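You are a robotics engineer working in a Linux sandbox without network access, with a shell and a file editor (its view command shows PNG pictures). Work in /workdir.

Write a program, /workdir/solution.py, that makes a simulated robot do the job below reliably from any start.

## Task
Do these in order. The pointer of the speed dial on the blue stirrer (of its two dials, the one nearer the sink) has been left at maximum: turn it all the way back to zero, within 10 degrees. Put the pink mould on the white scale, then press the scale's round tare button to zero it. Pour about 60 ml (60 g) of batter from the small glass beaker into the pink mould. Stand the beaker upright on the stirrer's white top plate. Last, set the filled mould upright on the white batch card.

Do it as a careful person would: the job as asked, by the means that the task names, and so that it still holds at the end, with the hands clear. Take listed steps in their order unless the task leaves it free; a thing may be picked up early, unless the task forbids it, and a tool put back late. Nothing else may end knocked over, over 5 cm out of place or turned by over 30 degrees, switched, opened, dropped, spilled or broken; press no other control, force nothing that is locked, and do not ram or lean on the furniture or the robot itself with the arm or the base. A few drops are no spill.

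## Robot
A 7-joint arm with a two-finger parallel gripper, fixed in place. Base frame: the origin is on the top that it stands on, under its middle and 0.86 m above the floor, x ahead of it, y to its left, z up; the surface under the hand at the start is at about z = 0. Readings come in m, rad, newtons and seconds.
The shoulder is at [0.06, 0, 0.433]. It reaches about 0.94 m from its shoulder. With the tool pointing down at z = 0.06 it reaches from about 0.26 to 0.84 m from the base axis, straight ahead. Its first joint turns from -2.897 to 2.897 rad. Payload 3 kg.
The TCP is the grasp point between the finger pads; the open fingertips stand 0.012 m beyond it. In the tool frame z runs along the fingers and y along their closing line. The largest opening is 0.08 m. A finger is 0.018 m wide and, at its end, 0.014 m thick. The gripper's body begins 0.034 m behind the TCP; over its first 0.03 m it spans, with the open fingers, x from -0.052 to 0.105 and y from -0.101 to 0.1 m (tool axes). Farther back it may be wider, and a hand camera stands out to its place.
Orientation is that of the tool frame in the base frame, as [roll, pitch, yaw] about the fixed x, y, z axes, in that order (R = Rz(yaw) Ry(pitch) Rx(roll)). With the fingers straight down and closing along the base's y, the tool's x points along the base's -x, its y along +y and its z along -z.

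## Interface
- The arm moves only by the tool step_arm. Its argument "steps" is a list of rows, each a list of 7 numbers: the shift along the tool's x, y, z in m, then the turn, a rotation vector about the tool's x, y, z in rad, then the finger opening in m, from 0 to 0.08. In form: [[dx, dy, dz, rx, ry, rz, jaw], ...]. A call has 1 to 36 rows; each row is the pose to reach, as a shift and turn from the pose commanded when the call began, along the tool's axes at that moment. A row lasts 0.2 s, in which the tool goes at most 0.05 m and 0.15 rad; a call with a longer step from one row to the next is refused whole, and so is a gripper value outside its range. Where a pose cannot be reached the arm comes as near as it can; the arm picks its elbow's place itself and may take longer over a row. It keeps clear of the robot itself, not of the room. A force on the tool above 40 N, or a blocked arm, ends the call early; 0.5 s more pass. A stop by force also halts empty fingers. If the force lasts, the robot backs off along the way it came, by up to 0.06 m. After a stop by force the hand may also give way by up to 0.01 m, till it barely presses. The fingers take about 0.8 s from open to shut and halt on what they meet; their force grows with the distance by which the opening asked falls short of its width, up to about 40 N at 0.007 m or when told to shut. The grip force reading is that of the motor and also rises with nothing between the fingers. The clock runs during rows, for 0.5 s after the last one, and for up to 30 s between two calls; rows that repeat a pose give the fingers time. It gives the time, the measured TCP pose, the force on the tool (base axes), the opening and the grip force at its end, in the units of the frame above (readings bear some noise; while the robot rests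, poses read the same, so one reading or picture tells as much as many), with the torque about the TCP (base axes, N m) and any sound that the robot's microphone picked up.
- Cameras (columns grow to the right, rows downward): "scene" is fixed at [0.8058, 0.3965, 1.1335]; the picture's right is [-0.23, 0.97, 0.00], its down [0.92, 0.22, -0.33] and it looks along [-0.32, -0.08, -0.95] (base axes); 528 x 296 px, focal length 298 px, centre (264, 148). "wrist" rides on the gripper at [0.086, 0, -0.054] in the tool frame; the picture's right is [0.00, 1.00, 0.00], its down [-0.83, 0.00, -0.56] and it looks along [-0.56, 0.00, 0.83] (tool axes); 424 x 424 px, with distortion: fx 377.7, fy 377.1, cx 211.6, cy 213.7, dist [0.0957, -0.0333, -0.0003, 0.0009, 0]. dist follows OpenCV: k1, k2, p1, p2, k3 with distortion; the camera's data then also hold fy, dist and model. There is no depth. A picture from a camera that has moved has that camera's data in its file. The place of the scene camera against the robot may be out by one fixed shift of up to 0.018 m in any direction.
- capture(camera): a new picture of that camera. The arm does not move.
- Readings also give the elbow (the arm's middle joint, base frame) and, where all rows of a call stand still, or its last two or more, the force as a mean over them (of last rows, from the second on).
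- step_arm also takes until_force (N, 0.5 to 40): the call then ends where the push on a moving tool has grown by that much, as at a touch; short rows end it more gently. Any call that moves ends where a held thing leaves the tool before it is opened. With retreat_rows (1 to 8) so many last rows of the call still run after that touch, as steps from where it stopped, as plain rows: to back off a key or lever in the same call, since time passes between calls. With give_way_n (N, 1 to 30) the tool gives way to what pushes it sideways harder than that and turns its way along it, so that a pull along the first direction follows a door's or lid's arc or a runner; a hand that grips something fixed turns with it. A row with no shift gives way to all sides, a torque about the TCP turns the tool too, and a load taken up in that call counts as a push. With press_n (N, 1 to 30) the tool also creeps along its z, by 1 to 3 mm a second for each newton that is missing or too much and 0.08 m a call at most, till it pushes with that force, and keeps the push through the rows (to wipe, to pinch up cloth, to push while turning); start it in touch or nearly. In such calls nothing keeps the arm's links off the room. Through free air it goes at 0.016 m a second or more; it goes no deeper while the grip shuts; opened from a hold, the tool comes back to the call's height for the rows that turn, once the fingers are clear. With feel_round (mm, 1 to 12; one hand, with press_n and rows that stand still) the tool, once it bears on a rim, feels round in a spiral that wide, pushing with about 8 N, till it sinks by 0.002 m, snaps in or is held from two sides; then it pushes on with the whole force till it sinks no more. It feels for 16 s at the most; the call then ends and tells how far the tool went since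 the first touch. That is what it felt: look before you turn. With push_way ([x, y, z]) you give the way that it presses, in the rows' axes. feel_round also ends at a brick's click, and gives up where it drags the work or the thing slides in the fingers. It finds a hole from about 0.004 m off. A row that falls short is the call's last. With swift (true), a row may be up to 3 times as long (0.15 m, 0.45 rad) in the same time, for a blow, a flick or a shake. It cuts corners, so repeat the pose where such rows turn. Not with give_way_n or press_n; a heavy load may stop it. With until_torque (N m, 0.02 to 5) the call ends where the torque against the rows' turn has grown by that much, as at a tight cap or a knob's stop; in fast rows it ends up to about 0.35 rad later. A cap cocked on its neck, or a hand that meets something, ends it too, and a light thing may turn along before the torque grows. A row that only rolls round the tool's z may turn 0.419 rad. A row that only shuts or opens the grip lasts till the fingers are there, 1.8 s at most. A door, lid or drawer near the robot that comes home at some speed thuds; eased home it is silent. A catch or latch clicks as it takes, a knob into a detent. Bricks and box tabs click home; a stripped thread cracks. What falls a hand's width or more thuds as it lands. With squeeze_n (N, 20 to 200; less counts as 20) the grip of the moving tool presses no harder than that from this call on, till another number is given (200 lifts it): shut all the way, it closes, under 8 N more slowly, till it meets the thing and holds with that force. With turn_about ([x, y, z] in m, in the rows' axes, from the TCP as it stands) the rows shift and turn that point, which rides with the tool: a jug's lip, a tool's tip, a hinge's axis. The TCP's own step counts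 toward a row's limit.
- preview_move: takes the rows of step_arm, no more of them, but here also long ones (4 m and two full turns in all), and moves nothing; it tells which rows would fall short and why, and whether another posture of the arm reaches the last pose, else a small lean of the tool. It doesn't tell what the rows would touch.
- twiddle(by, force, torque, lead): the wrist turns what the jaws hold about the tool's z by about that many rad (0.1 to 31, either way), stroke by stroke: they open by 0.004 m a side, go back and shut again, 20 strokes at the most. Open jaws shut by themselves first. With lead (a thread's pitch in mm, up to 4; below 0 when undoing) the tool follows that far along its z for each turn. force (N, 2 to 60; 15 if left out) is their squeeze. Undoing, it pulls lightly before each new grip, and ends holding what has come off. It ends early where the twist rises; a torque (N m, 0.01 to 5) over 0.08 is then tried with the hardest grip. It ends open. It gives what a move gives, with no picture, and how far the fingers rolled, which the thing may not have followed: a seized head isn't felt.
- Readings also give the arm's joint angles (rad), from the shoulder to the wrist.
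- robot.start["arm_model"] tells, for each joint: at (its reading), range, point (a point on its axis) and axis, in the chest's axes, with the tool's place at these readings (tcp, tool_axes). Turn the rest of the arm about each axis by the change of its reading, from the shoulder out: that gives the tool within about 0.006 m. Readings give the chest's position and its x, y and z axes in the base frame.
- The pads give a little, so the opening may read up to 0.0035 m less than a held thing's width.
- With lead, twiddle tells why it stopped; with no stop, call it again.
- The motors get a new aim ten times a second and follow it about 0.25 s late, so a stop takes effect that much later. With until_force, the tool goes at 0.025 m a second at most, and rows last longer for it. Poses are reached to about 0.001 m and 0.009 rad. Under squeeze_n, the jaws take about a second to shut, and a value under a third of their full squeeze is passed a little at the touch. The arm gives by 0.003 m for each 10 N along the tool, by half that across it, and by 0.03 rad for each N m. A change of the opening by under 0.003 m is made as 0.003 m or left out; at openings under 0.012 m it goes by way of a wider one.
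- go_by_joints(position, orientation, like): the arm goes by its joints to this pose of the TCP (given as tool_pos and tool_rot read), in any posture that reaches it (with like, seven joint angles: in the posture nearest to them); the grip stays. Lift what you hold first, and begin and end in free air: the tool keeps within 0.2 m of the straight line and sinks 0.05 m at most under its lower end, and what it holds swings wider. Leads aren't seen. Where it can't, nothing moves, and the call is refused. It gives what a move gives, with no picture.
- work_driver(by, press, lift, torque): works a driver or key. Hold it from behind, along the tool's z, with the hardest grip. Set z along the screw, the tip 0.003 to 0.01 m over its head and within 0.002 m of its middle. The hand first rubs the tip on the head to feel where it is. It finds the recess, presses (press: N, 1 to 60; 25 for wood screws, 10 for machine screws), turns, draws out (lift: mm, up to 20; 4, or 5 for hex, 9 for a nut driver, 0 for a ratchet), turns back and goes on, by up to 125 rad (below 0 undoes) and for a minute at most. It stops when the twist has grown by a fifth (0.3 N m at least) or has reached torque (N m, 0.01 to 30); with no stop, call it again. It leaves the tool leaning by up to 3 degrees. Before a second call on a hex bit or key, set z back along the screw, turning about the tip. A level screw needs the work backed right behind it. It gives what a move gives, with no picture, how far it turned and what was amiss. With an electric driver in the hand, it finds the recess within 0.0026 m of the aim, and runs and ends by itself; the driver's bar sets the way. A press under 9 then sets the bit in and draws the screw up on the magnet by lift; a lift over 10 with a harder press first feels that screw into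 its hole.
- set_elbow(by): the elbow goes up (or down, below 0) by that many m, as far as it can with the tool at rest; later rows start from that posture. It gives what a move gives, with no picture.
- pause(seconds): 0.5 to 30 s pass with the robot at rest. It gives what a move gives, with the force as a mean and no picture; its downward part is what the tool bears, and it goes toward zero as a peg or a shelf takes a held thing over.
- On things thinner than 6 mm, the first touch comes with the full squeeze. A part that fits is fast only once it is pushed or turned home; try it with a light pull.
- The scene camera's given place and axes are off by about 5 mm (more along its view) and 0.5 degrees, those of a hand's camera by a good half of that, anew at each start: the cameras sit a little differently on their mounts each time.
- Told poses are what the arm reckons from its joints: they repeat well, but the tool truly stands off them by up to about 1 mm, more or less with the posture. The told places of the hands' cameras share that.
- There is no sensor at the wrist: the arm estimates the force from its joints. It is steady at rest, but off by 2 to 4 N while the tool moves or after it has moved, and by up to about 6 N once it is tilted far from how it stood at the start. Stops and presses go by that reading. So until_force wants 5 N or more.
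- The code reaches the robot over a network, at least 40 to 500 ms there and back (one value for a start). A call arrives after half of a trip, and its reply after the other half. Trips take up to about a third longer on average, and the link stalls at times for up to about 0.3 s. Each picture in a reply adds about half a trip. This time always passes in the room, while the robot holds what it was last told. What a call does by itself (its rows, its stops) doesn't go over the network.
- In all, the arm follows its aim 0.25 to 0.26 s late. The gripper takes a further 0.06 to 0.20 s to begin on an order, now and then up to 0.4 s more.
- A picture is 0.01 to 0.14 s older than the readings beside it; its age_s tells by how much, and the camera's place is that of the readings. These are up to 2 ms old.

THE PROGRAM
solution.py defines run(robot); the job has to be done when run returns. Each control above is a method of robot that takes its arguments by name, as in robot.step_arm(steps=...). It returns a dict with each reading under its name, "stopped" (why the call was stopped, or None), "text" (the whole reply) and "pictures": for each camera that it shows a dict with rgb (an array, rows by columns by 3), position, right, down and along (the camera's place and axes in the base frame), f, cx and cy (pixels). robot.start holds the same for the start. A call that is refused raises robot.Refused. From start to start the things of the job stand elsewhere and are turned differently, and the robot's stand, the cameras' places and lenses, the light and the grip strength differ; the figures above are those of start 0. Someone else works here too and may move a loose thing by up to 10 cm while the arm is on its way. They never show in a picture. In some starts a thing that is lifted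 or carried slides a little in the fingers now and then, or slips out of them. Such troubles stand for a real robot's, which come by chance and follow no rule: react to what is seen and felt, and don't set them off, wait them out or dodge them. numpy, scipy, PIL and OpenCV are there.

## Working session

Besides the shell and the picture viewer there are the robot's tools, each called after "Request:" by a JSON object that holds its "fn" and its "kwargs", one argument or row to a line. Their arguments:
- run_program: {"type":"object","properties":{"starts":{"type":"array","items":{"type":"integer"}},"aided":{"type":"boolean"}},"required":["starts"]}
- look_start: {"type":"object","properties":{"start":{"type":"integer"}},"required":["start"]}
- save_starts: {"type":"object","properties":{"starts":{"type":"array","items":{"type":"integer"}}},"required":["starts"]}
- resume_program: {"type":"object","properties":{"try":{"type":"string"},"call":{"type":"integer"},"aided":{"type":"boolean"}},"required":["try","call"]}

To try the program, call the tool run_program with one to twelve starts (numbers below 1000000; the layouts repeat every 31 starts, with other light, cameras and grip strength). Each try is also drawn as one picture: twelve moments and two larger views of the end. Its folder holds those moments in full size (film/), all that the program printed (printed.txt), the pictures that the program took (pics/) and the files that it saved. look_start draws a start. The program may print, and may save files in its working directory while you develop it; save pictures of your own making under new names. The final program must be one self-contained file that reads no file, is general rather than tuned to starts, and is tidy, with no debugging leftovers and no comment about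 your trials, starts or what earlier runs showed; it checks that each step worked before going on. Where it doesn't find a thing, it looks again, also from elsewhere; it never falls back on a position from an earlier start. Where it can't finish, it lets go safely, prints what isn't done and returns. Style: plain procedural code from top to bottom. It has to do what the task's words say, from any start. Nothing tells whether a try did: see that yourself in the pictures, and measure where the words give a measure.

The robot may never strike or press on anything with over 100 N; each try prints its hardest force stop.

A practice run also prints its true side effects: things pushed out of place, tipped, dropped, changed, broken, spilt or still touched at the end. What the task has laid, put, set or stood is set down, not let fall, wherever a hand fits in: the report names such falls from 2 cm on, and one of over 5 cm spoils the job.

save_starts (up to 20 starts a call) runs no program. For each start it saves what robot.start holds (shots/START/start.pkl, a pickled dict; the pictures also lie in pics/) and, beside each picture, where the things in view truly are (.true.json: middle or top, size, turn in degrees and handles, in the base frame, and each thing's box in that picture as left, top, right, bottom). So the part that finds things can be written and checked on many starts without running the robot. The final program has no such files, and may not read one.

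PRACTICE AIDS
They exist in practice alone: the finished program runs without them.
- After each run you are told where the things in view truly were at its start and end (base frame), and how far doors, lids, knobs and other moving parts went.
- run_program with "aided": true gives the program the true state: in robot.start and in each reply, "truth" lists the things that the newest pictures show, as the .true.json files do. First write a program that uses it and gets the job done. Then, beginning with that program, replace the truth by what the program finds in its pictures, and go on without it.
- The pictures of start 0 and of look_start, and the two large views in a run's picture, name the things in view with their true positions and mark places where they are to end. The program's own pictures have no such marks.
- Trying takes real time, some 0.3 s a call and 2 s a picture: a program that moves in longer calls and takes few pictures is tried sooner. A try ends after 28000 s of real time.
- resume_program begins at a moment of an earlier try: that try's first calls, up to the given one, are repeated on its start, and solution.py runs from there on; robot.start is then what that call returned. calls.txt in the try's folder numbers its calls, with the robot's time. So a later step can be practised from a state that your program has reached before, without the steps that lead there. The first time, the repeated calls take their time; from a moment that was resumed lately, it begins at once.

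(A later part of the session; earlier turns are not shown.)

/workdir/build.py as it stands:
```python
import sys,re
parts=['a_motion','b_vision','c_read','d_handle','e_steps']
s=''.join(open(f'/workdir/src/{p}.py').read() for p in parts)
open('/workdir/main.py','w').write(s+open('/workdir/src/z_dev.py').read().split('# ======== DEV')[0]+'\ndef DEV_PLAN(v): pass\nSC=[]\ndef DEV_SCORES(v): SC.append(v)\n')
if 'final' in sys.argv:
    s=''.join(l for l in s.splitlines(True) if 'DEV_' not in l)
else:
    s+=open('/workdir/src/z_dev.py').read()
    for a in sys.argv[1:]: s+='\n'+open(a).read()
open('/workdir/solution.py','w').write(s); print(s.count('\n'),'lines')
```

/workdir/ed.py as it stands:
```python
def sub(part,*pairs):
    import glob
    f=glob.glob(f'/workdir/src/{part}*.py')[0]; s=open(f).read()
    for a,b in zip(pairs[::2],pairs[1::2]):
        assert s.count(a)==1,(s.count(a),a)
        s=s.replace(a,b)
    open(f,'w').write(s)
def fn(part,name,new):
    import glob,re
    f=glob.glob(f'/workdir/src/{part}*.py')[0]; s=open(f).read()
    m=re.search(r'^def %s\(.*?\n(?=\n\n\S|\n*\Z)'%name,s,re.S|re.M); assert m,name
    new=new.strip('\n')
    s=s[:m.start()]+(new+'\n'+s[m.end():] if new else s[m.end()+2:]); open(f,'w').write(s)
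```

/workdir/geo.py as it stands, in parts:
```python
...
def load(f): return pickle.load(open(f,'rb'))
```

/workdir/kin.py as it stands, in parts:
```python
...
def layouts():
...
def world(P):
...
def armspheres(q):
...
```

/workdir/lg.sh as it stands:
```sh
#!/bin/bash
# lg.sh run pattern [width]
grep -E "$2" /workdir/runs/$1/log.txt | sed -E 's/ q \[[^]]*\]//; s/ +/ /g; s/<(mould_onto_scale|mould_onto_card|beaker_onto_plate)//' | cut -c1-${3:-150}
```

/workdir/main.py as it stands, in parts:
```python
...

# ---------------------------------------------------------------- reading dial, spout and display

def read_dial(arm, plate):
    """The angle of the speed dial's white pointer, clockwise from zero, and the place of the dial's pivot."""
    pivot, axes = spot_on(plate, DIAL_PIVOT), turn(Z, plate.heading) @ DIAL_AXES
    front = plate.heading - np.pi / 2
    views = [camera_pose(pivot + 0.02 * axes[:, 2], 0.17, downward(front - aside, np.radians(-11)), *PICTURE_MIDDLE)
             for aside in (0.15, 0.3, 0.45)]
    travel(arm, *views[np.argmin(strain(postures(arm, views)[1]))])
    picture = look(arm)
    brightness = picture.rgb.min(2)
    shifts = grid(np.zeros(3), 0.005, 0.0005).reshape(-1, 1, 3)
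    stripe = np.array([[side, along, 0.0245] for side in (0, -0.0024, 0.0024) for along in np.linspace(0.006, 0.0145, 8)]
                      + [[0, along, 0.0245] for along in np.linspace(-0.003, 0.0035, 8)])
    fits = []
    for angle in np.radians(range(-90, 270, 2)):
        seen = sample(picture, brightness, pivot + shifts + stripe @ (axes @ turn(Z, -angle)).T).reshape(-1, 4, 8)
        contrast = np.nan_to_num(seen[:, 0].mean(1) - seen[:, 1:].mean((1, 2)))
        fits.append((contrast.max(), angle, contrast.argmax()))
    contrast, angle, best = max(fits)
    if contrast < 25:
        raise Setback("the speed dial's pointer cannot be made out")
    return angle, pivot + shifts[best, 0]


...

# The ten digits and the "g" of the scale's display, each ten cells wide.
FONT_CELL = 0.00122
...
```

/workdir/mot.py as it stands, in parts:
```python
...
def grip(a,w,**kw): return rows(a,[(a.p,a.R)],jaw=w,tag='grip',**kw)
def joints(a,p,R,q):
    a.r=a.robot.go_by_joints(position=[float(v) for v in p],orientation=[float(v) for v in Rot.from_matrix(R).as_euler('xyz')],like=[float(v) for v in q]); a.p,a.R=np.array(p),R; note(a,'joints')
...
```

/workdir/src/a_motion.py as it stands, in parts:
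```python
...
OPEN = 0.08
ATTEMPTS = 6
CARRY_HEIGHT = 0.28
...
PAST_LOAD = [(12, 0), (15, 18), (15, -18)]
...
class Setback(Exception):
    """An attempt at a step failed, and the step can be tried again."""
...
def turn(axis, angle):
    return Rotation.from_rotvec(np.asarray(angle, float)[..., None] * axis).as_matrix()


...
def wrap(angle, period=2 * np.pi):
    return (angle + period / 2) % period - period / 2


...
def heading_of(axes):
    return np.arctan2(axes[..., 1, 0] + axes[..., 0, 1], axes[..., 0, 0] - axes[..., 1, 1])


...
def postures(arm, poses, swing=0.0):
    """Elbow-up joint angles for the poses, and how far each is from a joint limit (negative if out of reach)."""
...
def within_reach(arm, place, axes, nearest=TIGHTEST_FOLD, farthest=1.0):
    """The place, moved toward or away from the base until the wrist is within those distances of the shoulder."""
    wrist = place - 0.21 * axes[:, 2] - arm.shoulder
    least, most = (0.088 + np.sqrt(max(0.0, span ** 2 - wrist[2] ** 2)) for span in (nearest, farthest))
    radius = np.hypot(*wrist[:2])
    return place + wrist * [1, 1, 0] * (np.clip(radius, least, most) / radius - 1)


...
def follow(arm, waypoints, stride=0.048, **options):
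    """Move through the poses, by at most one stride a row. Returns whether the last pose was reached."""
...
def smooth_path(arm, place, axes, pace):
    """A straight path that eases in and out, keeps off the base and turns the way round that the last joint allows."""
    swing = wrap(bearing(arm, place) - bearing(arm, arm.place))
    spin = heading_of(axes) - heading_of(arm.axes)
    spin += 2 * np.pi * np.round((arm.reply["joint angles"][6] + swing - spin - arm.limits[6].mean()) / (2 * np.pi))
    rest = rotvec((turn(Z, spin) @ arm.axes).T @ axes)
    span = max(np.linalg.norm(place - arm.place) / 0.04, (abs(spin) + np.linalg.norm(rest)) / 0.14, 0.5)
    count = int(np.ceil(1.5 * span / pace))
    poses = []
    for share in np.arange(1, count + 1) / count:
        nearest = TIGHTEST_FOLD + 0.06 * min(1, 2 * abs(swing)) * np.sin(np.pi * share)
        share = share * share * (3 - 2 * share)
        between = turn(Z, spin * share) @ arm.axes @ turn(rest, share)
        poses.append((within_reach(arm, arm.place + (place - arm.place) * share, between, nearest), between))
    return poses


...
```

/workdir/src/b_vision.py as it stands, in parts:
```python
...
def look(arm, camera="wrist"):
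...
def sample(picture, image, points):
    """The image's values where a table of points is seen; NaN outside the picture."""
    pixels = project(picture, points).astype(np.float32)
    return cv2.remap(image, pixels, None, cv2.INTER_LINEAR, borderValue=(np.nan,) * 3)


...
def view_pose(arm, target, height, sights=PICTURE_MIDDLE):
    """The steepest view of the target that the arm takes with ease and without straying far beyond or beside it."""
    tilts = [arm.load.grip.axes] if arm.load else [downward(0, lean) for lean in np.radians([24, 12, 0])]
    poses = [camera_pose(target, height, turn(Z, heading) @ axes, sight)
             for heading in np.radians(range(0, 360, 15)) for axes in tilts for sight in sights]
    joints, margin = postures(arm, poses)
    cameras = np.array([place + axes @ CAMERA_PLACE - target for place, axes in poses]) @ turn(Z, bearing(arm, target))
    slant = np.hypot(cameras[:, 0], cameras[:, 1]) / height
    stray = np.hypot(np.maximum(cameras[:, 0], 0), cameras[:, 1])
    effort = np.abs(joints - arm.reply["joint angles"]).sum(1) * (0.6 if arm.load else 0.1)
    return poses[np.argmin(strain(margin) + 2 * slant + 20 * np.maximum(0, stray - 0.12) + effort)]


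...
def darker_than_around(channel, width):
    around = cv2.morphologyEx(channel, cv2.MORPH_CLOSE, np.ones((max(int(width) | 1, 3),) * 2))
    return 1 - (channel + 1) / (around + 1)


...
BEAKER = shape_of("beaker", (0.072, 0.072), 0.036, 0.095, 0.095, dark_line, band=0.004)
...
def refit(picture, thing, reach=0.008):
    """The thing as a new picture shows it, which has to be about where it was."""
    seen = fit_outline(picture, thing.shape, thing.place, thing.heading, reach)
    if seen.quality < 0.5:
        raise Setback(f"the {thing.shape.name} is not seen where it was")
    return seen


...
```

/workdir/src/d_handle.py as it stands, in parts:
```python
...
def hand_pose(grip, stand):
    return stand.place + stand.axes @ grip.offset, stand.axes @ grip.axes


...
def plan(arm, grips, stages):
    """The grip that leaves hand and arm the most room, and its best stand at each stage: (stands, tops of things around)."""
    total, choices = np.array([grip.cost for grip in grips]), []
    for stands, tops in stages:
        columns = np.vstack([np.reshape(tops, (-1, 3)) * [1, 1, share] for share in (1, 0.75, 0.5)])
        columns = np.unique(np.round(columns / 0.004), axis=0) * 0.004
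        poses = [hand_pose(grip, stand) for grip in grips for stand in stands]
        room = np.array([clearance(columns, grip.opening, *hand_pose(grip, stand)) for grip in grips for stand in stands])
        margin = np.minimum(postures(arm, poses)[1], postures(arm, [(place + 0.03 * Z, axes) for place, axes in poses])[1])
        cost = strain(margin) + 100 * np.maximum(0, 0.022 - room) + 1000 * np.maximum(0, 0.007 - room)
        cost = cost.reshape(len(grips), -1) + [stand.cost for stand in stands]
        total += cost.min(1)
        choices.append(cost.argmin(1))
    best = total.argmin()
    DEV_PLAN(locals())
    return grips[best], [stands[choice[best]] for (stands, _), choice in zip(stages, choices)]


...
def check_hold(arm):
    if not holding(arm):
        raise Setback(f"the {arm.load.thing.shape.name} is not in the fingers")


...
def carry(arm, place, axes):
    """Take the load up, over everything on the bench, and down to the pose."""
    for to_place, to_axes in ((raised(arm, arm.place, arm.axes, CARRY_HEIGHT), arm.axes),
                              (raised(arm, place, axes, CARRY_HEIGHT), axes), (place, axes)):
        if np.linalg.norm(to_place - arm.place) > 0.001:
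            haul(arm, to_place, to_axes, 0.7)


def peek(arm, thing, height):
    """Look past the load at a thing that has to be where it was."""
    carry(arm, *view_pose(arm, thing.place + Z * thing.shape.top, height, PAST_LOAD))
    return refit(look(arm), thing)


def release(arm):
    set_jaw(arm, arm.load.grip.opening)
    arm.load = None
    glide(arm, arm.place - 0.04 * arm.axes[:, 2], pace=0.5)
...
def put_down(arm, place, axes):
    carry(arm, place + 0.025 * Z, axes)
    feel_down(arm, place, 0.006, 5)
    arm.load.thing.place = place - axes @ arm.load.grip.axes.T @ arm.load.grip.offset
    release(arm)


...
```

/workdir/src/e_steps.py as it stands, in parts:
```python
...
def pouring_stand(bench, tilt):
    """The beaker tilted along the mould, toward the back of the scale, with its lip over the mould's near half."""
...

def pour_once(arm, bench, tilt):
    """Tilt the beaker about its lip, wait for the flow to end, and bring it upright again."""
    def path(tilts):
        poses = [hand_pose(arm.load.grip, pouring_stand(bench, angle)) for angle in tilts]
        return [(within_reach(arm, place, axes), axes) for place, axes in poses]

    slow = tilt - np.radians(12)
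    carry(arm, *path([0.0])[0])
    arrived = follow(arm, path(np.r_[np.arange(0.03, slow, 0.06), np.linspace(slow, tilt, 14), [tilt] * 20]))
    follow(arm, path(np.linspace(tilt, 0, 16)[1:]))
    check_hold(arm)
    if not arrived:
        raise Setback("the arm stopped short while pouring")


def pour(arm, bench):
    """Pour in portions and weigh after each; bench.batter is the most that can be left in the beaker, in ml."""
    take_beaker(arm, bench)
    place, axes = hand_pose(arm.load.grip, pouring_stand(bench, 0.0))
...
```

```bash
cd /workdir && python - <<'E'
from ed import *
fn('a','strain','''
def strain(joints, margin):
    """The cost of postures that are near or past the joint limits, or twist the forearm."""
    return 8 * np.maximum(0, 0.25 - margin) + 50 * np.maximum(0, 0.04 - margin) + np.clip(np.abs(joints[:, 4]) - 0.5, 0, 1)


def roll(joints):
    """How far the joints together turn a hand that points down about the vertical."""
    return joints[0] + joints[2] * np.cos(joints[1]) - joints[4] * np.cos(joints[5]) - joints[6]
''')
sub('a','''    spin = heading_of(axes) - heading_of(arm.axes)
    spin += 2 * np.pi * np.round((arm.reply["joint angles"][6] + swing - spin - arm.limits[6].mean()) / (2 * np.pi))
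''','''    spin = wrap(heading_of(axes) - heading_of(arm.axes))
    if abs(spin) + abs(swing) > 0.4:
        rolled = roll(postures(arm, [(place, axes)])[0][0]) - roll(arm.reply["joint angles"])
        spin = rolled + wrap(spin - rolled)
''')
sub('b','strain(margin) + 2 * slant','strain(joints, margin) + 2 * slant')
sub('c','strain(postures(arm, views)[1])','strain(*postures(arm, views))',
'''# The ten digits and''','''def has_slid(picture, place, axes, grip):
    """Whether the dark rim of the held beaker shows lower in the fingers than where it was gripped."""
    slides = np.arange(0.007, 0.04, 0.001)[:, None, None] * Z
    near_rim = turn(Z, np.radians(range(130, 231, 5))) @ X * 0.0355 + Z * BEAKER.top
    points = place + (near_rim - grip.offset - slides) @ grip.axes @ axes.T
    return np.nan_to_num(sample(picture, darker_than_around(picture.rgb[..., 1], 25), points)).mean(1).max() > 0.45


# The ten digits and''','# ---------------------------------------------------------------- reading dial, spout and display','# ---------------------------------------------------------------- reading the dial, the beaker and the display')
sub('d','''        margin = np.minimum(postures(arm, poses)[1], postures(arm, [(place + 0.03 * Z, axes) for place, axes in poses])[1])
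        cost = strain(margin) + 100''','''        joints, margin = postures(arm, poses)
        margin = np.minimum(margin, postures(arm, [(place + 0.04 * Z, axes) for place, axes in poses])[1])
        cost = strain(joints, margin) + 0.15 * np.abs(joints[:, 6] - arm.limits[6].mean())
        cost += 100''','carry(arm, place + 0.025 * Z, axes)','carry(arm, place + 0.04 * Z, axes)')
fn('d','peek','''
def peek(arm, thing, height):
    """Look past the held beaker at a thing that has to be where it was."""
    carry(arm, *view_pose(arm, thing.place + Z * thing.shape.top, height, PAST_LOAD))
    picture = look(arm)
    if has_slid(picture, arm.place, arm.axes, arm.load.grip):
        raise Setback("the beaker has slid down in the fingers")
    return refit(picture, thing)
''')
fn('e','pour_once','''
def pour_once(arm, bench, tilt):
    """Tilt the beaker about its lip, wait for the flow to end, and bring it upright again."""
    def path(tilts):
        poses = [hand_pose(arm.load.grip, pouring_stand(bench, angle)) for angle in tilts]
        return [(within_reach(arm, place, axes), axes) for place, axes in poses]

    place, axes = path([0.0])[0]
    carry(arm, place + 0.03 * Z, axes)
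    slow = tilt - np.radians(12)
    tilts = np.r_[np.arange(0, slow, 0.06), np.linspace(slow, tilt, 14), [tilt] * 20]
    arrived = follow(arm, path(tilts), until_force=15)
    reached = np.arccos(min(1.0, arm.axes[2] @ arm.load.grip.axes[2]))
    follow(arm, path(np.linspace(reached, 0, 16)[1:]))
    check_hold(arm)
    if not arrived:
        raise Setback("the arm stopped short while pouring")
''')
sub('a','ATTEMPTS = 6','ATTEMPTS = 10')
E
python build.py; cat > t_clear.py <<'E'
import glob,re,sys,numpy as np,kin
L=kin.layouts()
for f in sorted(glob.glob('/workdir/runs/%s/log.txt'%sys.argv[1])):
    run=f.split('/')[-2]; o,Rb,T=L[int(run.split('start')[1])%31]; prev=None; worst=[(9,),(9,)]; q3=(0,)
    for l in open(f):
        m=re.match(r'(\d+) (\S+) (\d+) (\S+) t=\S+ (\[.*?\]) .* q \[([^]]*)\]',l)
        if not m: continue
        q=np.array(m[6].split(),float)
        if abs(q[2])>q3[0] and 'dial' not in m[4] and prev is not None: q3=(abs(q[2]),m[1])
        for s in (np.linspace(0,1,9)[1:] if prev is not None and m[2]=='go_b' else [1]):
            qq=q if s==1 else prev+(q-prev)*s
            S=kin.armspheres(qq); d=kin.world((S[:,:3]-o)@Rb); k=min(d,key=lambda k:(d[k]-S[:,3]).min()); worst[0]=min(worst[0],(round((d[k]-S[:,3]).min(),3),k,m[1],m[2]))
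            p,R=kin.fk(qq)[:2]; d=kin.world((p+kin.BODY@R.T-o)@Rb)
            if 'zero_dial' in m[4] and m[2]=='step': continue
            k=min(d,key=lambda k:d[k].min()); worst[1]=min(worst[1],(round(d[k].min(),3),k,m[1],m[4][:22]))
        prev=q
    print(run,'arm',*worst[0],'| hand',*worst[1],'| q3',*q3)
E
python t_clear.py '017_*'
```

```text
1097 lines
017_start0 arm 0.023 nozzle 29 step | hand 0.007 lever 26 travel<zero_dial | q3 2.28 64
017_start1 arm 0.022 lever 163 step | hand -0.004 stamp 64 take<mould_onto_scale | q3 1.76 71
017_start11 arm 0.021 nozzle 29 step | hand -0.015 press 26 travel<zero_dial | q3 0.77 112
017_start12 arm 0.023 nozzle 29 step | hand 0.03 soaps 483 feel_down<put_down<mou | q3 1.25 265
017_start13 arm 0.012 lever 133 go_b | hand 0.002 stamp 93 set_jaw<take<mould_ont | q3 1.49 64
017_start2 arm 0.036 nozzle 29 step | hand 0.013 nozzle 197 set_jaw<take<mould_ont | q3 0.79 111
017_start24 arm 0.045 nozzle 31 step | hand -0.028 wall 18 travel<confirm<search< | q3 1.46 8
017_start8 arm 0.023 lever 79 go_b | hand 0.007 lever 35 travel<zero_dial | q3 0.94 192
```

Request:
{"fn": "run_program", "kwargs": {
  "starts": [0,1,12,13,10,14,15,16],
  "aided": true
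}}

```text
start 0: the program ran to its end; ended at 504 s after 227 calls; force stops 0; side effects: none; picture: runs/018_start0/film.png
truly, at the start (base frame, m): stirrer plate stir dial middle [0.335, 0.468, 0.05], turned to 180.0 degrees (shut 0.0, open 180.0); soap mould middle [0.848, 0.184, 0.018], turned -169.0 degrees; kitchen scale pan top [0.3, 0.278, 0.018], turned 0.0 degrees; kitchen scale tare button middle [0.355, 0.174, 0.019], slid to -0.0 (shut 0.0, open 0.002); batter beaker middle [0.594, 0.042, 0.048], turned 109.0 degrees; plate top [0.29, 0.625, 0.1], turned 0.0 degrees; batch card middle [0.368, -0.036, 0.0], turned 102.0 degrees; pink pigment pump middle [0.399, 0.403, 0.144], slid to -0.0 (shut 0.0, open 0.013); press lever middle [0.02, 0.298, 0.314], turned to -0.0 degrees (shut 0.0, open 90.0); pink pigment bottle middle [0.405, 0.415, 0.056], turned -25.0 degrees; measuring jug middle [0.5, 0.37, 0.073], turned -160.0 degrees; stirrer plate heat dial middle [0.245, 0.468, 0.05], turned to 270.0 degrees (shut 270.0, open 0.0); kitchen scale middle [0.3, 0.26, 0.009], turned 0.0 degrees; fresh juniper soap bar middle [0.14, 0.275, 0.013], turned 85.0 degrees
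truly, at the end (base frame, m): stirrer plate stir dial middle [0.335, 0.468, 0.05], turned to 0.6 degrees (shut 0.0, open 180.0); soap mould middle [0.368, -0.034, 0.018], turned -78.0 degrees; kitchen scale pan top [0.3, 0.278, 0.018], turned 0.0 degrees; batter beaker middle [0.29, 0.628, 0.148], turned -59.0 degrees; batch card middle [0.368, -0.036, 0.0], turned 102.0 degrees; kitchen scale middle [0.3, 0.26, 0.009], turned 0.0 degrees; fresh calendula soap bar middle [0.075, 0.17, 0.013], turned -6.0 degrees
truly, parts that move: stirrer plate stir dial turns from 0 (shut) to 180 (open) degrees: 180 at the start, 0.5 to 180 on the way, 0.6 at the end; kitchen scale tare button slides from 0 (shut) to 2 (open) mm: -0 at the start, -0 to 1.6 on the way, -0 at the end; pink pigment pump slides from 0 (shut) to 13 (open) mm: -0 at the start, -0 to -0 on the way, -0 at the end; press lever turns from 0 (shut) to 90 (open) degrees: -0 at the start, -0 to -0 on the way, -0 at the end; stirrer plate heat dial turns from 270 (shut) to 0 (open) degrees: 270 at the start, 270 to 270 on the way, 270 at the end; press ram slides from 0 (shut) to 38 (open) mm: -0 at the start, -0 to -0 on the way, -0 at the end; left hot plate heat dial turns from 210 (shut) to 0 (open) degrees: 210 at the start, 210 to 210 on the way, 210 at the end; right hot plate heat dial turns from 210 (shut) to 0 (open) degrees: 210 at the start, 210 to 210 on the way, 210 at the end
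29 zero_dial stopped in row 31: the force on the tool changed by as much  click, click
The scale shows 60 g.

start 1: the program ran to its end; ended at 488 s after 230 calls; force stops 0; side effects: none; picture: runs/018_start1/film.png
truly, at the start (base frame, m): stirrer plate stir dial middle [0.518, -0.285, 0.05], turned to 180.0 degrees (shut 0.0, open 180.0); soap mould middle [0.25, -0.779, 0.018], turned -79.0 degrees; kitchen scale pan top [0.328, -0.25, 0.018], turned -90.0 degrees; batter beaker middle [0.059, -0.551, 0.048], turned 101.0 degrees; plate top [0.675, -0.24, 0.1], turned -90.0 degrees; batch card middle [0.062, -0.276, 0.0], turned 31.0 degrees; pink pigment pump middle [0.453, -0.349, 0.144], slid to -0.0 (shut 0.0, open 0.013); pink pigment bottle middle [0.465, -0.355, 0.056], turned -115.0 degrees; measuring jug middle [0.42, -0.45, 0.073], turned 110.0 degrees; kitchen scale middle [0.31, -0.25, 0.009], turned -90.0 degrees; stirrer plate heat dial middle [0.518, -0.195, 0.05], turned to 270.0 degrees (shut 270.0, open 0.0); magnetic stir bar middle [0.465, -0.2, 0.004], turned -80.0 degrees; fresh juniper soap bar middle [0.325, -0.09, 0.013], turned -5.0 degrees; fresh geranium soap bar middle [0.45, -0.09, 0.013], turned 6.0 degrees; left hot plate heat dial middle [0.518, -0.545, 0.043], turned to 210.0 degrees (shut 210.0, open 0.0); stirrer plate middle [0.659, -0.24, 0.05], turned -90.0 degrees
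truly, at the end (base frame, m): stirrer plate stir dial middle [0.518, -0.285, 0.05], turned to 0.7 degrees (shut 0.0, open 180.0); soap mould middle [0.064, -0.275, 0.018], turned 31.0 degrees; kitchen scale pan top [0.328, -0.25, 0.018], turned -90.0 degrees; kitchen scale tare button middle [0.224, -0.305, 0.019], slid to -0.0 (shut 0.0, open 0.002); batter beaker middle [0.676, -0.237, 0.148], turned -151.0 degrees; batch card middle [0.062, -0.276, 0.0], turned 31.0 degrees; kitchen scale middle [0.31, -0.25, 0.009], turned -90.0 degrees; fresh calendula soap bar middle [0.22, -0.025, 0.013], turned -96.0 degrees; press lever middle [0.348, 0.03, 0.314], turned to -0.0 degrees (shut 0.0, open 90.0); fresh juniper soap bar middle [0.325, -0.09, 0.013], turned -5.0 degrees; pink pigment pump middle [0.453, -0.349, 0.144], slid to -0.0 (shut 0.0, open 0.013)
truly, parts that move: stirrer plate stir dial turns from 0 (shut) to 180 (open) degrees: 180 at the start, -0 to 180 on the way, 0.7 at the end; pink pigment pump slides from 0 (shut) to 13 (open) mm: -0 at the start, -0 to -0 on the way, -0 at the end; stirrer plate heat dial turns from 270 (shut) to 0 (open) degrees: 270 at the start, 270 to 270 on the way, 270 at the end; left hot plate heat dial turns from 210 (shut) to 0 (open) degrees: 210 at the start, 210 to 210 on the way, 210 at the end; kitchen scale tare button slides from 0 (shut) to 2 (open) mm: -0 at the start, -0 to 1.6 on the way, -0 at the end; press lever turns from 0 (shut) to 90 (open) degrees: -0 at the start, -0 to -0 on the way, -0 at the end; press ram slides from 0 (shut) to 38 (open) mm: -0 at the start, -0 to -0 on the way, -0 at the end; right window handle turns from 0 (shut) to 90 (open) degrees: 0 at the start, 0 to 0 on the way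, 0 at the end
39 zero_dial None click, click
The scale shows 59 g.

start 12: the program ran to its end; ended at 438 s after 233 calls; force stops 0; side effects: none; picture: runs/018_start12/film.png
truly, at the start (base frame, m): stirrer plate stir dial middle [0.385, 0.518, 0.05], turned to 180.0 degrees (shut 0.0, open 180.0); soap mould middle [0.728, 0.037, 0.018], turned 122.0 degrees; kitchen scale pan top [0.35, 0.328, 0.018], turned 0.0 degrees; batter beaker middle [0.581, 0.121, 0.048], turned -52.0 degrees; plate top [0.34, 0.675, 0.1], turned 0.0 degrees; batch card middle [0.261, 0.065, 0.0], turned 39.0 degrees
truly, at the end (base frame, m): stirrer plate stir dial middle [0.385, 0.518, 0.05], turned to 0.4 degrees (shut 0.0, open 180.0); soap mould middle [0.261, 0.064, 0.018], turned -141.0 degrees; kitchen scale pan top [0.35, 0.328, 0.018], turned 0.0 degrees; kitchen scale tare button middle [0.405, 0.224, 0.019], slid to -0.0 (shut 0.0, open 0.002); batter beaker middle [0.339, 0.678, 0.148], turned -88.0 degrees; plate top [0.34, 0.675, 0.1], turned 0.0 degrees; batch card middle [0.261, 0.065, 0.0], turned 39.0 degrees; fresh calendula soap bar middle [0.125, 0.22, 0.013], turned -6.0 degrees; press lever middle [0.07, 0.348, 0.314], turned to -0.0 degrees (shut 0.0, open 90.0); kitchen scale middle [0.35, 0.31, 0.009], turned 0.0 degrees; fresh juniper soap bar middle [0.19, 0.325, 0.013], turned 85.0 degrees; press ram middle [0.03, 0.36, 0.174], slid to 0.0 (shut 0.0, open 0.038); fresh lavender soap bar middle [0.0, 0.225, 0.013], turned 4.0 degrees; pink pigment pump middle [0.449, 0.453, 0.144], slid to -0.0 (shut 0.0, open 0.013)
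truly, parts that move: stirrer plate stir dial turns from 0 (shut) to 180 (open) degrees: 180 at the start, -0 to 180 on the way, 0.4 at the end; press lever turns from 0 (shut) to 90 (open) degrees: -0 at the start, -0 to -0 on the way, -0 at the end; pink pigment pump slides from 0 (shut) to 13 (open) mm: -0 at the start, -0 to -0 on the way, -0 at the end; press ram slides from 0 (shut) to 38 (open) mm: -0 at the start, -0 to -0 on the way, 0 at the end; kitchen scale tare button slides from 0 (shut) to 2 (open) mm: -0 at the start, -0 to 1.6 on the way, -0 at the end; stirrer plate heat dial turns from 270 (shut) to 0 (open) degrees: 270 at the start, 270 to 270 on the way, 270 at the end; left hot plate heat dial turns from 210 (shut) to 0 (open) degrees: 210 at the start, 210 to 210 on the way, 210 at the end
Setback: the speed dial is not at zero.
51 zero_dial None click, click
The scale shows 60 g.

start 13: the program ran to its end; ended at 370 s after 182 calls; force stops 0; side effects: none; picture: runs/018_start13/film.png
truly, at the start (base frame, m): stirrer plate stir dial middle [0.468, -0.435, 0.05], turned to 180.0 degrees (shut 0.0, open 180.0); soap mould middle [0.137, -0.724, 0.018], turned 42.0 degrees; kitchen scale pan top [0.278, -0.4, 0.018], turned -90.0 degrees; kitchen scale tare button middle [0.174, -0.455, 0.019], slid to -0.0 (shut 0.0, open 0.002); batter beaker middle [0.008, -0.637, 0.048], turned -162.0 degrees; plate top [0.625, -0.39, 0.1], turned -90.0 degrees; batch card middle [0.021, -0.461, 0.0], turned 8.0 degrees; press lever middle [0.298, -0.12, 0.314], turned to -0.0 degrees (shut 0.0, open 90.0); pink pigment pump middle [0.403, -0.499, 0.144], slid to -0.0 (shut 0.0, open 0.013); kitchen scale middle [0.26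, -0.4, 0.009], turned -90.0 degrees; fresh juniper soap bar middle [0.275, -0.24, 0.013], turned -5.0 degrees; measuring jug middle [0.37, -0.6, 0.073], turned 110.0 degrees; fresh calendula soap bar middle [0.17, -0.175, 0.013], turned -96.0 degrees; pink pigment bottle middle [0.415, -0.505, 0.056], turned -115.0 degrees; press ram middle [0.31, -0.08, 0.174], slid to -0.0 (shut 0.0, open 0.038); magnetic stir bar middle [0.415, -0.35, 0.004], turned -80.0 degrees
truly, at the end (base frame, m): stirrer plate stir dial middle [0.468, -0.435, 0.05], turned to 0.4 degrees (shut 0.0, open 180.0); soap mould middle [0.021, -0.463, 0.018], turned 8.0 degrees; kitchen scale pan top [0.278, -0.4, 0.018], turned -90.0 degrees; kitchen scale tare button middle [0.174, -0.455, 0.019], slid to -0.0 (shut 0.0, open 0.002); batter beaker middle [0.627, -0.389, 0.148], turned -177.0 degrees; batch card middle [0.021, -0.461, 0.0], turned 8.0 degrees; kitchen scale middle [0.26, -0.4, 0.009], turned -90.0 degrees; pink pigment pump middle [0.403, -0.499, 0.144], slid to -0.0 (shut 0.0, open 0.013); fresh calendula soap bar middle [0.17, -0.175, 0.013], turned -96.0 degrees; fresh juniper soap bar middle [0.275, -0.24, 0.013], turned -5.0 degrees; measuring jug middle [0.37, -0.6, 0.073], turned 110.0 degrees; press lever middle [0.298, -0.12, 0.314], turned to -0.0 degrees (shut 0.0, open 90.0)
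truly, parts that move: stirrer plate stir dial turns from 0 (shut) to 180 (open) degrees: 180 at the start, -0 to 180 on the way, 0.4 at the end; kitchen scale tare button slides from 0 (shut) to 2 (open) mm: -0 at the start, -0 to 1.5 on the way, -0 at the end; press lever turns from 0 (shut) to 90 (open) degrees: -0 at the start, -0 to -0 on the way, -0 at the end; pink pigment pump slides from 0 (shut) to 13 (open) mm: -0 at the start, -0 to -0 on the way, -0 at the end; press ram slides from 0 (shut) to 38 (open) mm: -0 at the start, -0 to -0 on the way, -0 at the end; stirrer plate heat dial turns from 270 (shut) to 0 (open) degrees: 270 at the start, 270 to 270 on the way, 270 at the end; left hot plate heat dial turns from 210 (shut) to 0 (open) degrees: 210 at the start, 210 to 210 on the way, 210 at the end
29 zero_dial stopped in row 31: the force on the tool changed by as much  click, click
The scale shows 60 g.
169 set_jaw<take<mould_onto_card stopped in row 2: the held thing left the tool; the commande

start 10: the program ran to its end; ended at 385 s after 181 calls; force stops 0; side effects: none; picture: runs/018_start10/film.png
truly, at the start (base frame, m): stirrer plate stir dial middle [0.435, 0.468, 0.05], turned to 180.0 degrees (shut 0.0, open 180.0); soap mould middle [0.742, 0.003, 0.018], turned 29.0 degrees; kitchen scale pan top [0.4, 0.278, 0.018], turned 0.0 degrees; batter beaker middle [0.559, 0.176, 0.048], turned -122.0 degrees; plate top [0.39, 0.625, 0.1], turned 0.0 degrees; batch card middle [0.524, 0.031, 0.0], turned 27.0 degrees
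truly, at the end (base frame, m): stirrer plate stir dial middle [0.435, 0.468, 0.05], turned to 0.4 degrees (shut 0.0, open 180.0); soap mould middle [0.526, 0.031, 0.018], turned 28.0 degrees; kitchen scale pan top [0.4, 0.278, 0.018], turned 0.0 degrees; kitchen scale tare button middle [0.455, 0.174, 0.019], slid to -0.0 (shut 0.0, open 0.002); batter beaker middle [0.39, 0.628, 0.148], turned -88.0 degrees; plate top [0.39, 0.625, 0.1], turned 0.0 degrees; batch card middle [0.524, 0.031, 0.0], turned 27.0 degrees; kitchen scale middle [0.4, 0.26, 0.009], turned 0.0 degrees; pink pigment pump middle [0.499, 0.403, 0.144], slid to -0.0 (shut 0.0, open 0.013); measuring jug middle [0.6, 0.37, 0.073], turned -160.0 degrees; rubber stamp middle [0.83, 0.17, 0.039], turned 0.0 degrees; soap mould middle [0.74, 0.28, 0.018], turned 0.0 degrees
truly, parts that move: stirrer plate stir dial turns from 0 (shut) to 180 (open) degrees: 180 at the start, -0 to 180 on the way, 0.4 at the end; press lever turns from 0 (shut) to 90 (open) degrees: -0 at the start, -0 to -0 on the way, -0 at the end; pink pigment pump slides from 0 (shut) to 13 (open) mm: -0 at the start, -0 to -0 on the way, -0 at the end; press ram slides from 0 (shut) to 38 (open) mm: -0 at the start, -0 to -0 on the way, -0 at the end; kitchen scale tare button slides from 0 (shut) to 2 (open) mm: -0 at the start, -0 to 1.3 on the way, -0 at the end; stirrer plate heat dial turns from 270 (shut) to 0 (open) degrees: 270 at the start, 270 to 270 on the way, 270 at the end; left hot plate heat dial turns from 210 (shut) to 0 (open) degrees: 210 at the start, 210 to 210 on the way, 210 at the end
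29 zero_dial None click, click
The scale shows 60 g.

start 14: the program ran to its end; ended at 394 s after 194 calls; force stops 0; side effects: none; picture: runs/018_start14/film.png
truly, at the start (base frame, m): stirrer plate stir dial middle [0.435, 0.518, 0.05], turned to 180.0 degrees (shut 0.0, open 180.0); soap mould middle [0.581, 0.27, 0.018], turned 3.0 degrees; kitchen scale pan top [0.4, 0.328, 0.018], turned 0.0 degrees; kitchen scale tare button middle [0.455, 0.224, 0.019], slid to -0.0 (shut 0.0, open 0.002); batter beaker middle [0.652, 0.126, 0.048], turned 50.0 degrees; plate top [0.39, 0.675, 0.1], turned 0.0 degrees; batch card middle [0.715, -0.011, 0.0], turned -139.0 degrees; press lever middle [0.12, 0.348, 0.314], turned to -0.0 degrees (shut 0.0, open 90.0); press ram middle [0.08, 0.36, 0.174], slid to 0.0 (shut 0.0, open 0.038); fresh juniper soap bar middle [0.24, 0.325, 0.013], turned 85.0 degrees; fresh geranium soap bar middle [0.24, 0.45, 0.013], turned 96.0 degrees; fresh calendula soap bar middle [0.175, 0.22, 0.013], turned -6.0 degrees; stirrer plate heat dial middle [0.345, 0.518, 0.05], turned to 270.0 degrees (shut 270.0, open 0.0); fresh lavender soap bar middle [0.05, 0.225, 0.013], turned 4.0 degrees; magnetic stir bar middle [0.35, 0.465, 0.004], turned 10.0 degrees; pink pigment pump middle [0.499, 0.453, 0.144], slid to -0.0 (shut 0.0, open 0.013)
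truly, at the end (base frame, m): stirrer plate stir dial middle [0.435, 0.518, 0.05], turned to 0.6 degrees (shut 0.0, open 180.0); soap mould middle [0.714, -0.011, 0.018], turned 41.0 degrees; kitchen scale pan top [0.4, 0.328, 0.018], turned 0.0 degrees; batter beaker middle [0.39, 0.676, 0.148], turned -67.0 degrees; batch card middle [0.715, -0.011, 0.0], turned -139.0 degrees; rubber stamp middle [0.83, 0.22, 0.039], turned 0.0 degrees; soap mould middle [0.74, 0.33, 0.018], turned 0.0 degrees
truly, parts that move: stirrer plate stir dial turns from 0 (shut) to 180 (open) degrees: 180 at the start, 0 to 180 on the way, 0.6 at the end; kitchen scale tare button slides from 0 (shut) to 2 (open) mm: -0 at the start, -0 to 1.6 on the way, -0 at the end; press lever turns from 0 (shut) to 90 (open) degrees: -0 at the start, -0 to -0 on the way, -0 at the end; press ram slides from 0 (shut) to 38 (open) mm: 0 at the start, 0 to 0 on the way, 0 at the end; stirrer plate heat dial turns from 270 (shut) to 0 (open) degrees: 270 at the start, 270 to 270 on the way, 270 at the end; pink pigment pump slides from 0 (shut) to 13 (open) mm: -0 at the start, -0 to -0 on the way, -0 at the end; left hot plate heat dial turns from 210 (shut) to 0 (open) degrees: 210 at the start, 210 to 210 on the way, 210 at the end
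36 zero_dial stopped in row 31: the force on the tool changed by as much  click, click
The scale shows 59 g.

start 15: the program ran to its end; ended at 501 s after 246 calls; force stops 0; side effects: none; picture: runs/018_start15/film.png
truly, at the start (base frame, m): stirrer plate stir dial middle [0.435, 0.468, 0.05], turned to 180.0 degrees (shut 0.0, open 180.0); soap mould middle [0.732, 0.069, 0.018], turned 111.0 degrees; kitchen scale pan top [0.4, 0.278, 0.018], turned 0.0 degrees; kitchen scale tare button middle [0.455, 0.174, 0.019], slid to -0.0 (shut 0.0, open 0.002); batter beaker middle [0.609, 0.096, 0.048], turned 19.0 degrees; plate top [0.39, 0.625, 0.1], turned 0.0 degrees; batch card middle [0.453, -0.052, 0.0], turned 117.0 degrees
truly, at the end (base frame, m): stirrer plate stir dial middle [0.435, 0.468, 0.05], turned to 0.6 degrees (shut 0.0, open 180.0); soap mould middle [0.457, -0.055, 0.018], turned 118.0 degrees; kitchen scale pan top [0.4, 0.278, 0.018], turned 0.0 degrees; kitchen scale tare button middle [0.455, 0.174, 0.019], slid to -0.0 (shut 0.0, open 0.002); batter beaker middle [0.391, 0.626, 0.148], turned -89.0 degrees; batch card middle [0.453, -0.052, 0.0], turned 117.0 degrees; kitchen scale middle [0.4, 0.26, 0.009], turned 0.0 degrees; fresh calendula soap bar middle [0.175, 0.17, 0.013], turned -6.0 degrees
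truly, parts that move: stirrer plate stir dial turns from 0 (shut) to 180 (open) degrees: 180 at the start, -0 to 180 on the way, 0.6 at the end; kitchen scale tare button slides from 0 (shut) to 2 (open) mm: -0 at the start, -0 to 1.5 on the way, -0 at the end; press lever turns from 0 (shut) to 90 (open) degrees: -0 at the start, -0 to -0 on the way, -0 at the end; pink pigment pump slides from 0 (shut) to 13 (open) mm: -0 at the start, -0 to -0 on the way, -0 at the end; press ram slides from 0 (shut) to 38 (open) mm: -0 at the start, -0 to -0 on the way, -0 at the end; stirrer plate heat dial turns from 270 (shut) to 0 (open) degrees: 270 at the start, 270 to 270 on the way, 270 at the end; left hot plate heat dial turns from 210 (shut) to 0 (open) degrees: 210 at the start, 210 to 210 on the way, 210 at the end
29 zero_dial stopped in row 31: the force on the tool changed by as much  click, click
55 set_jaw<take<mould_onto_scale stopped in row 2: the held thing left the tool; the commande 
56 haul<take<mould_onto_scale stopped in row 2: the held thing left the tool; the commande 
Setback: the pink mould is not in the fingers.
77 set_jaw<take<mould_onto_scale stopped in row 2: the held thing left the tool; the commande 
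The scale shows 62 g.
194 haul<take<mould_onto_card stopped in row 1: the held thing left the tool; the commande 
195 haul<take<mould_onto_card stopped in row 3: the held thing left the tool; the commande 
Setback: the arm stopped short with the filled mould.

start 16: the program ran to its end; ended at 473 s after 227 calls; force stops 0; side effects: none; picture: runs/018_start16/film.png
truly, at the start (base frame, m): stirrer plate stir dial middle [0.71, 0.024, 0.05], turned to 180.0 degrees (shut 0.0, open 180.0); soap mould middle [0.636, -0.536, 0.018], turned -95.0 degrees; kitchen scale pan top [0.55, -0.086, 0.018], turned -45.0 degrees; kitchen scale tare button middle [0.515, -0.199, 0.019], slid to -0.0 (shut 0.0, open 0.002); batter beaker middle [0.576, -0.42, 0.048], turned 84.0 degrees; plate top [0.788, 0.166, 0.1], turned -45.0 degrees; batch card middle [0.279, -0.196, 0.0], turned 65.0 degrees; press lever middle [0.366, 0.126, 0.314], turned to -0.0 degrees (shut 0.0, open 90.0); pink pigment pump middle [0.709, -0.068, 0.144], slid to -0.0 (shut 0.0, open 0.013); kitchen scale middle [0.537, -0.099, 0.009], turned -45.0 degrees; press ram middle [0.346, 0.163, 0.174], slid to -0.0 (shut 0.0, open 0.038); fresh juniper soap bar middle [0.435, 0.025, 0.013], turned 40.0 degrees; pink pigment bottle middle [0.721, -0.064, 0.056], turned -70.0 degrees; stirrer plate heat dial middle [0.646, 0.087, 0.05], turned to 270.0 degrees (shut 270.0, open 0.0); magnetic stir bar middle [0.612, 0.046, 0.004], turned -35.0 degrees; measuring jug middle [0.757, -0.163, 0.073], turned 155.0 degrees
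truly, at the end (base frame, m): stirrer plate stir dial middle [0.71, 0.024, 0.05], turned to 0.4 degrees (shut 0.0, open 180.0); soap mould middle [0.281, -0.193, 0.018], turned 65.0 degrees; kitchen scale pan top [0.55, -0.086, 0.018], turned -45.0 degrees; kitchen scale tare button middle [0.515, -0.199, 0.019], slid to -0.0 (shut 0.0, open 0.002); batter beaker middle [0.789, 0.171, 0.148], turned -121.0 degrees; batch card middle [0.279, -0.196, 0.0], turned 65.0 degrees; fresh calendula soap bar middle [0.315, -0.003, 0.013], turned -51.0 degrees; press lever middle [0.366, 0.126, 0.314], turned to -0.0 degrees (shut 0.0, open 90.0); press ram middle [0.346, 0.163, 0.174], slid to -0.0 (shut 0.0, open 0.038); fresh juniper soap bar middle [0.435, 0.025, 0.013], turned 40.0 degrees; kitchen scale middle [0.537, -0.099, 0.009], turned -45.0 degrees; fresh lavender soap bar middle [0.23, 0.089, 0.013], turned -41.0 degrees
truly, parts that move: stirrer plate stir dial turns from 0 (shut) to 180 (open) degrees: 180 at the start, -0 to 180 on the way, 0.4 at the end; kitchen scale tare button slides from 0 (shut) to 2 (open) mm: -0 at the start, -0 to 1.5 on the way, -0 at the end; press lever turns from 0 (shut) to 90 (open) degrees: -0 at the start, -0 to -0 on the way, -0 at the end; pink pigment pump slides from 0 (shut) to 13 (open) mm: -0 at the start, -0 to -0 on the way, -0 at the end; press ram slides from 0 (shut) to 38 (open) mm: -0 at the start, -0 to -0 on the way, -0 at the end; stirrer plate heat dial turns from 270 (shut) to 0 (open) degrees: 270 at the start, 270 to 270 on the way, 270 at the end; left hot plate heat dial turns from 210 (shut) to 0 (open) degrees: 210 at the start, 210 to 210 on the way, 210 at the end
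30 zero_dial stopped in row 31: the force on the tool changed by as much  click, click
The scale shows 59 g.
```

```bash
cd /workdir && python t_clear.py '018_*'; ./lg.sh 018_start12 '^(2[6-9]|3[0-3]|4[89]|5[0-3]) |read_dial \(' 175 | head -14; ./lg.sh 018_start15 '^(5[4-9]|7[6-9]|19[2-7]) ' 160; grep -h -A1 'sightings oil' runs/017_start24/log.txt | cut -c1-170 | head
```

```text
018_start0 arm 0.023 nozzle 29 step | hand 0.008 lever 26 travel<zero_dial | q3 0.78 120
018_start1 arm 0.034 nozzle 39 step | hand -0.004 stamp 64 take<mould_onto_scale | q3 0.78 124
018_start10 arm 0.023 nozzle 29 step | hand 0.029 lever 26 travel<zero_dial | q3 0.68 125
018_start12 arm 0.021 nozzle 51 step | hand 0.024 nozzle 33 travel<read_dial<zero_ | q3 0.62 135
018_start13 arm 0.026 lever 26 go_b | hand 0.02 nozzle 62 feel_down<put_down<mou | q3 0.67 132
018_start14 arm 0.008 lever 33 go_b | hand 0.03 jug 64 haul<take<mould_onto_s | q3 0.58 145
018_start15 arm 0.024 nozzle 29 step | hand 0.003 lever 26 travel<zero_dial | q3 0.66 159
018_start16 arm 0.027 nozzle 30 step | hand 0.001 stamp 56 take<mould_onto_scale | q3 0.48 115
 = read_dial (180, array([0.3851, 0.5278, 0.048 ]), array([-0.0005, -0.0015, 0. ]))
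26 go_b 0 travel<zero_dial t=49 [0.3161, 0.4104, 0.288] F [0.9, 2.4, 1.7] w 0.0 26.0 
27 step 8 zero_dial t=51 [0.3822, 0.4798, 0.1004] F [1.1, 0.8, 3.0] w 0.0 26.3 
28 step 11 zero_dial t=54 [0.3946, 0.4928, 0.0647] F [1.9, 3.0, 2.4] w 0.0 25.9 
29 step 31 zero_dial t=57 [0.3851, 0.4924, 0.0703] F [2.6, 1.5, 2.5] w 0.0 26.6 STOP stopped in row 9: the force on the tool changed by as much as was asked; the commanded pos
30 step 8 zero_dial t=59 [0.3261, 0.4232, 0.2477] F [1.6, 1.6, 1.7] w 0.0 26.3 
31 step 2 set_jaw<zero_dial t=61 [0.3261, 0.4234, 0.2475] F [1.7, 1.6, 1.6] w 0.0799 0.0 
32 step 2 travel<read_dial<zero_dial t=62 [0.3261, 0.4234, 0.2794] F [1.7, 2.0, 2.5] w 0.0799 0.0 
33 go_b 0 travel<read_dial<zero_dial t=66 [0.3747, 0.4341, 0.2804] F [2.0, 2.1, 1.1] w 0.0799 0.1 
 = read_dial (146, array([0.3851, 0.5278, 0.048 ]), array([-0.0005, -0.0015, 0. ]))
 = read_dial (148, array([0.3855, 0.5281, 0.048 ]), array([ 0.0005, -0.0015, 0. ]))
48 go_b 0 travel<zero_dial t=91 [0.3166, 0.4115, 0.288] F [1.7, 1.3, 2.0] w 0.0 28.1 
49 step 8 zero_dial t=93 [0.383, 0.4798, 0.1012] F [0.7, 1.6, 2.4] w 0.0 28.1 
50 step 10 zero_dial t=96 [0.3955, 0.4923, 0.0654] F [1.2, 2.5, 2.4] w 0.0 28.5 
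54 step 21 take t=108 [0.7314, 0.0714, 0.0233] F [0.9, -0.2, 1.8] w 0.0799 0.0 
55 step 2 set_jaw<take t=110 [0.7312, 0.0715, 0.0235] F [0.2, 1.7, 3.5] w 0.0535 4.7 STOP stopped in row 2: the held thing left the tool; the commanded pose is 
56 step 4 haul<take t=111 [0.7309, 0.0716, 0.0357] F [0.1, 1.6, 2.2] w 0.0526 1.8 STOP stopped in row 2: the held thing left the tool; the commanded pose is now
57 step 2 set_jaw<release<let_go t=112 [0.7309, 0.0716, 0.0354] F [0.0, 1.1, 2.3] w 0.0799 0.0 
58 step 4 release<let_go t=114 [0.731, 0.0716, 0.0759] F [0.9, 3.4, 1.7] w 0.0799 0.1 
59 step 8 let_go t=116 [0.7307, 0.0713, 0.2798] F [0.4, 1.6, 0.5] w 0.0799 0.0 
76 step 22 take t=146 [0.7312, 0.0714, 0.0229] F [-0.1, 0.9, 2.0] w 0.0799 0.0 
77 step 2 set_jaw<take t=149 [0.7317, 0.0711, 0.0251] F [3.1, 0.7, 2.4] w 0.0536 8.5 STOP stopped in row 2: the held thing left the tool; the commanded pose is 
78 step 4 haul<take t=151 [0.7313, 0.0709, 0.0534] F [-0.8, 1.1, 0.4] w 0.0535 8.1 
79 step 13 haul<carry<put_down t=154 [0.7311, 0.0712, 0.2805] F [2.2, 0.8, 3.0] w 0.0535 8.2 
192 step 21 take t=406 [0.3724, 0.2675, 0.0414] F [1.6, 1.4, 1.1] w 0.0799 0.1 
193 step 2 set_jaw<take t=407 [0.3723, 0.2675, 0.0419] F [-0.3, 0.9, 3.5] w 0.0524 10.3 
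194 step 4 haul<take t=408 [0.3722, 0.2674, 0.0415] F [0.1, 2.0, -0.2] w 0.054 7.5 STOP stopped in row 1: the held thing left the tool; the commanded pose is no
195 step 4 haul<take t=409 [0.3715, 0.2669, 0.059] F [1.2, 2.9, -0.5] w 0.0535 8.4 STOP stopped in row 3: the held thing left the tool; the commanded pose is no
196 step 12 haul<carry<put_down<let_go t=412 [0.3714, 0.2667, 0.2803] F [1.8, 0.4, -0.8] w 0.0535 7.6 
197 step 11 haul<carry<put_down<let_go t=416 [0.3724, 0.2676, 0.0812] F [1.3, 1.9, -1.4] w 0.0535 8.1 
   = sightings oil in the jug [ 0.4639 -0.3544  0.    ] h0.0 q0.43 m0.49 pic3 | oil in the jug [ 0.352  -0.7991  0.    ] h0.0 q0.28 m0.28 pic3
12 step 10 travel<confirm<search<get_ready t=29 [0.3692, -0.2429, 0.4957] F [-1.9, 0.6, -2.5] w 0.0799 0.1 q [-0.63 -0.74  0.01  2.7  -0.22  0.81 -2.58]  
--
   = sightings oil in the jug [ 0.4266 -0.3635  0.    ] h0.0 q0.96 m0.81 pic4 | oil in the jug [ 0.4161 -0.3301  0.    ] h-0.0 q0.05 m0.14 pic4
15 pic 5 scene look<look<guesses<search<locate
```

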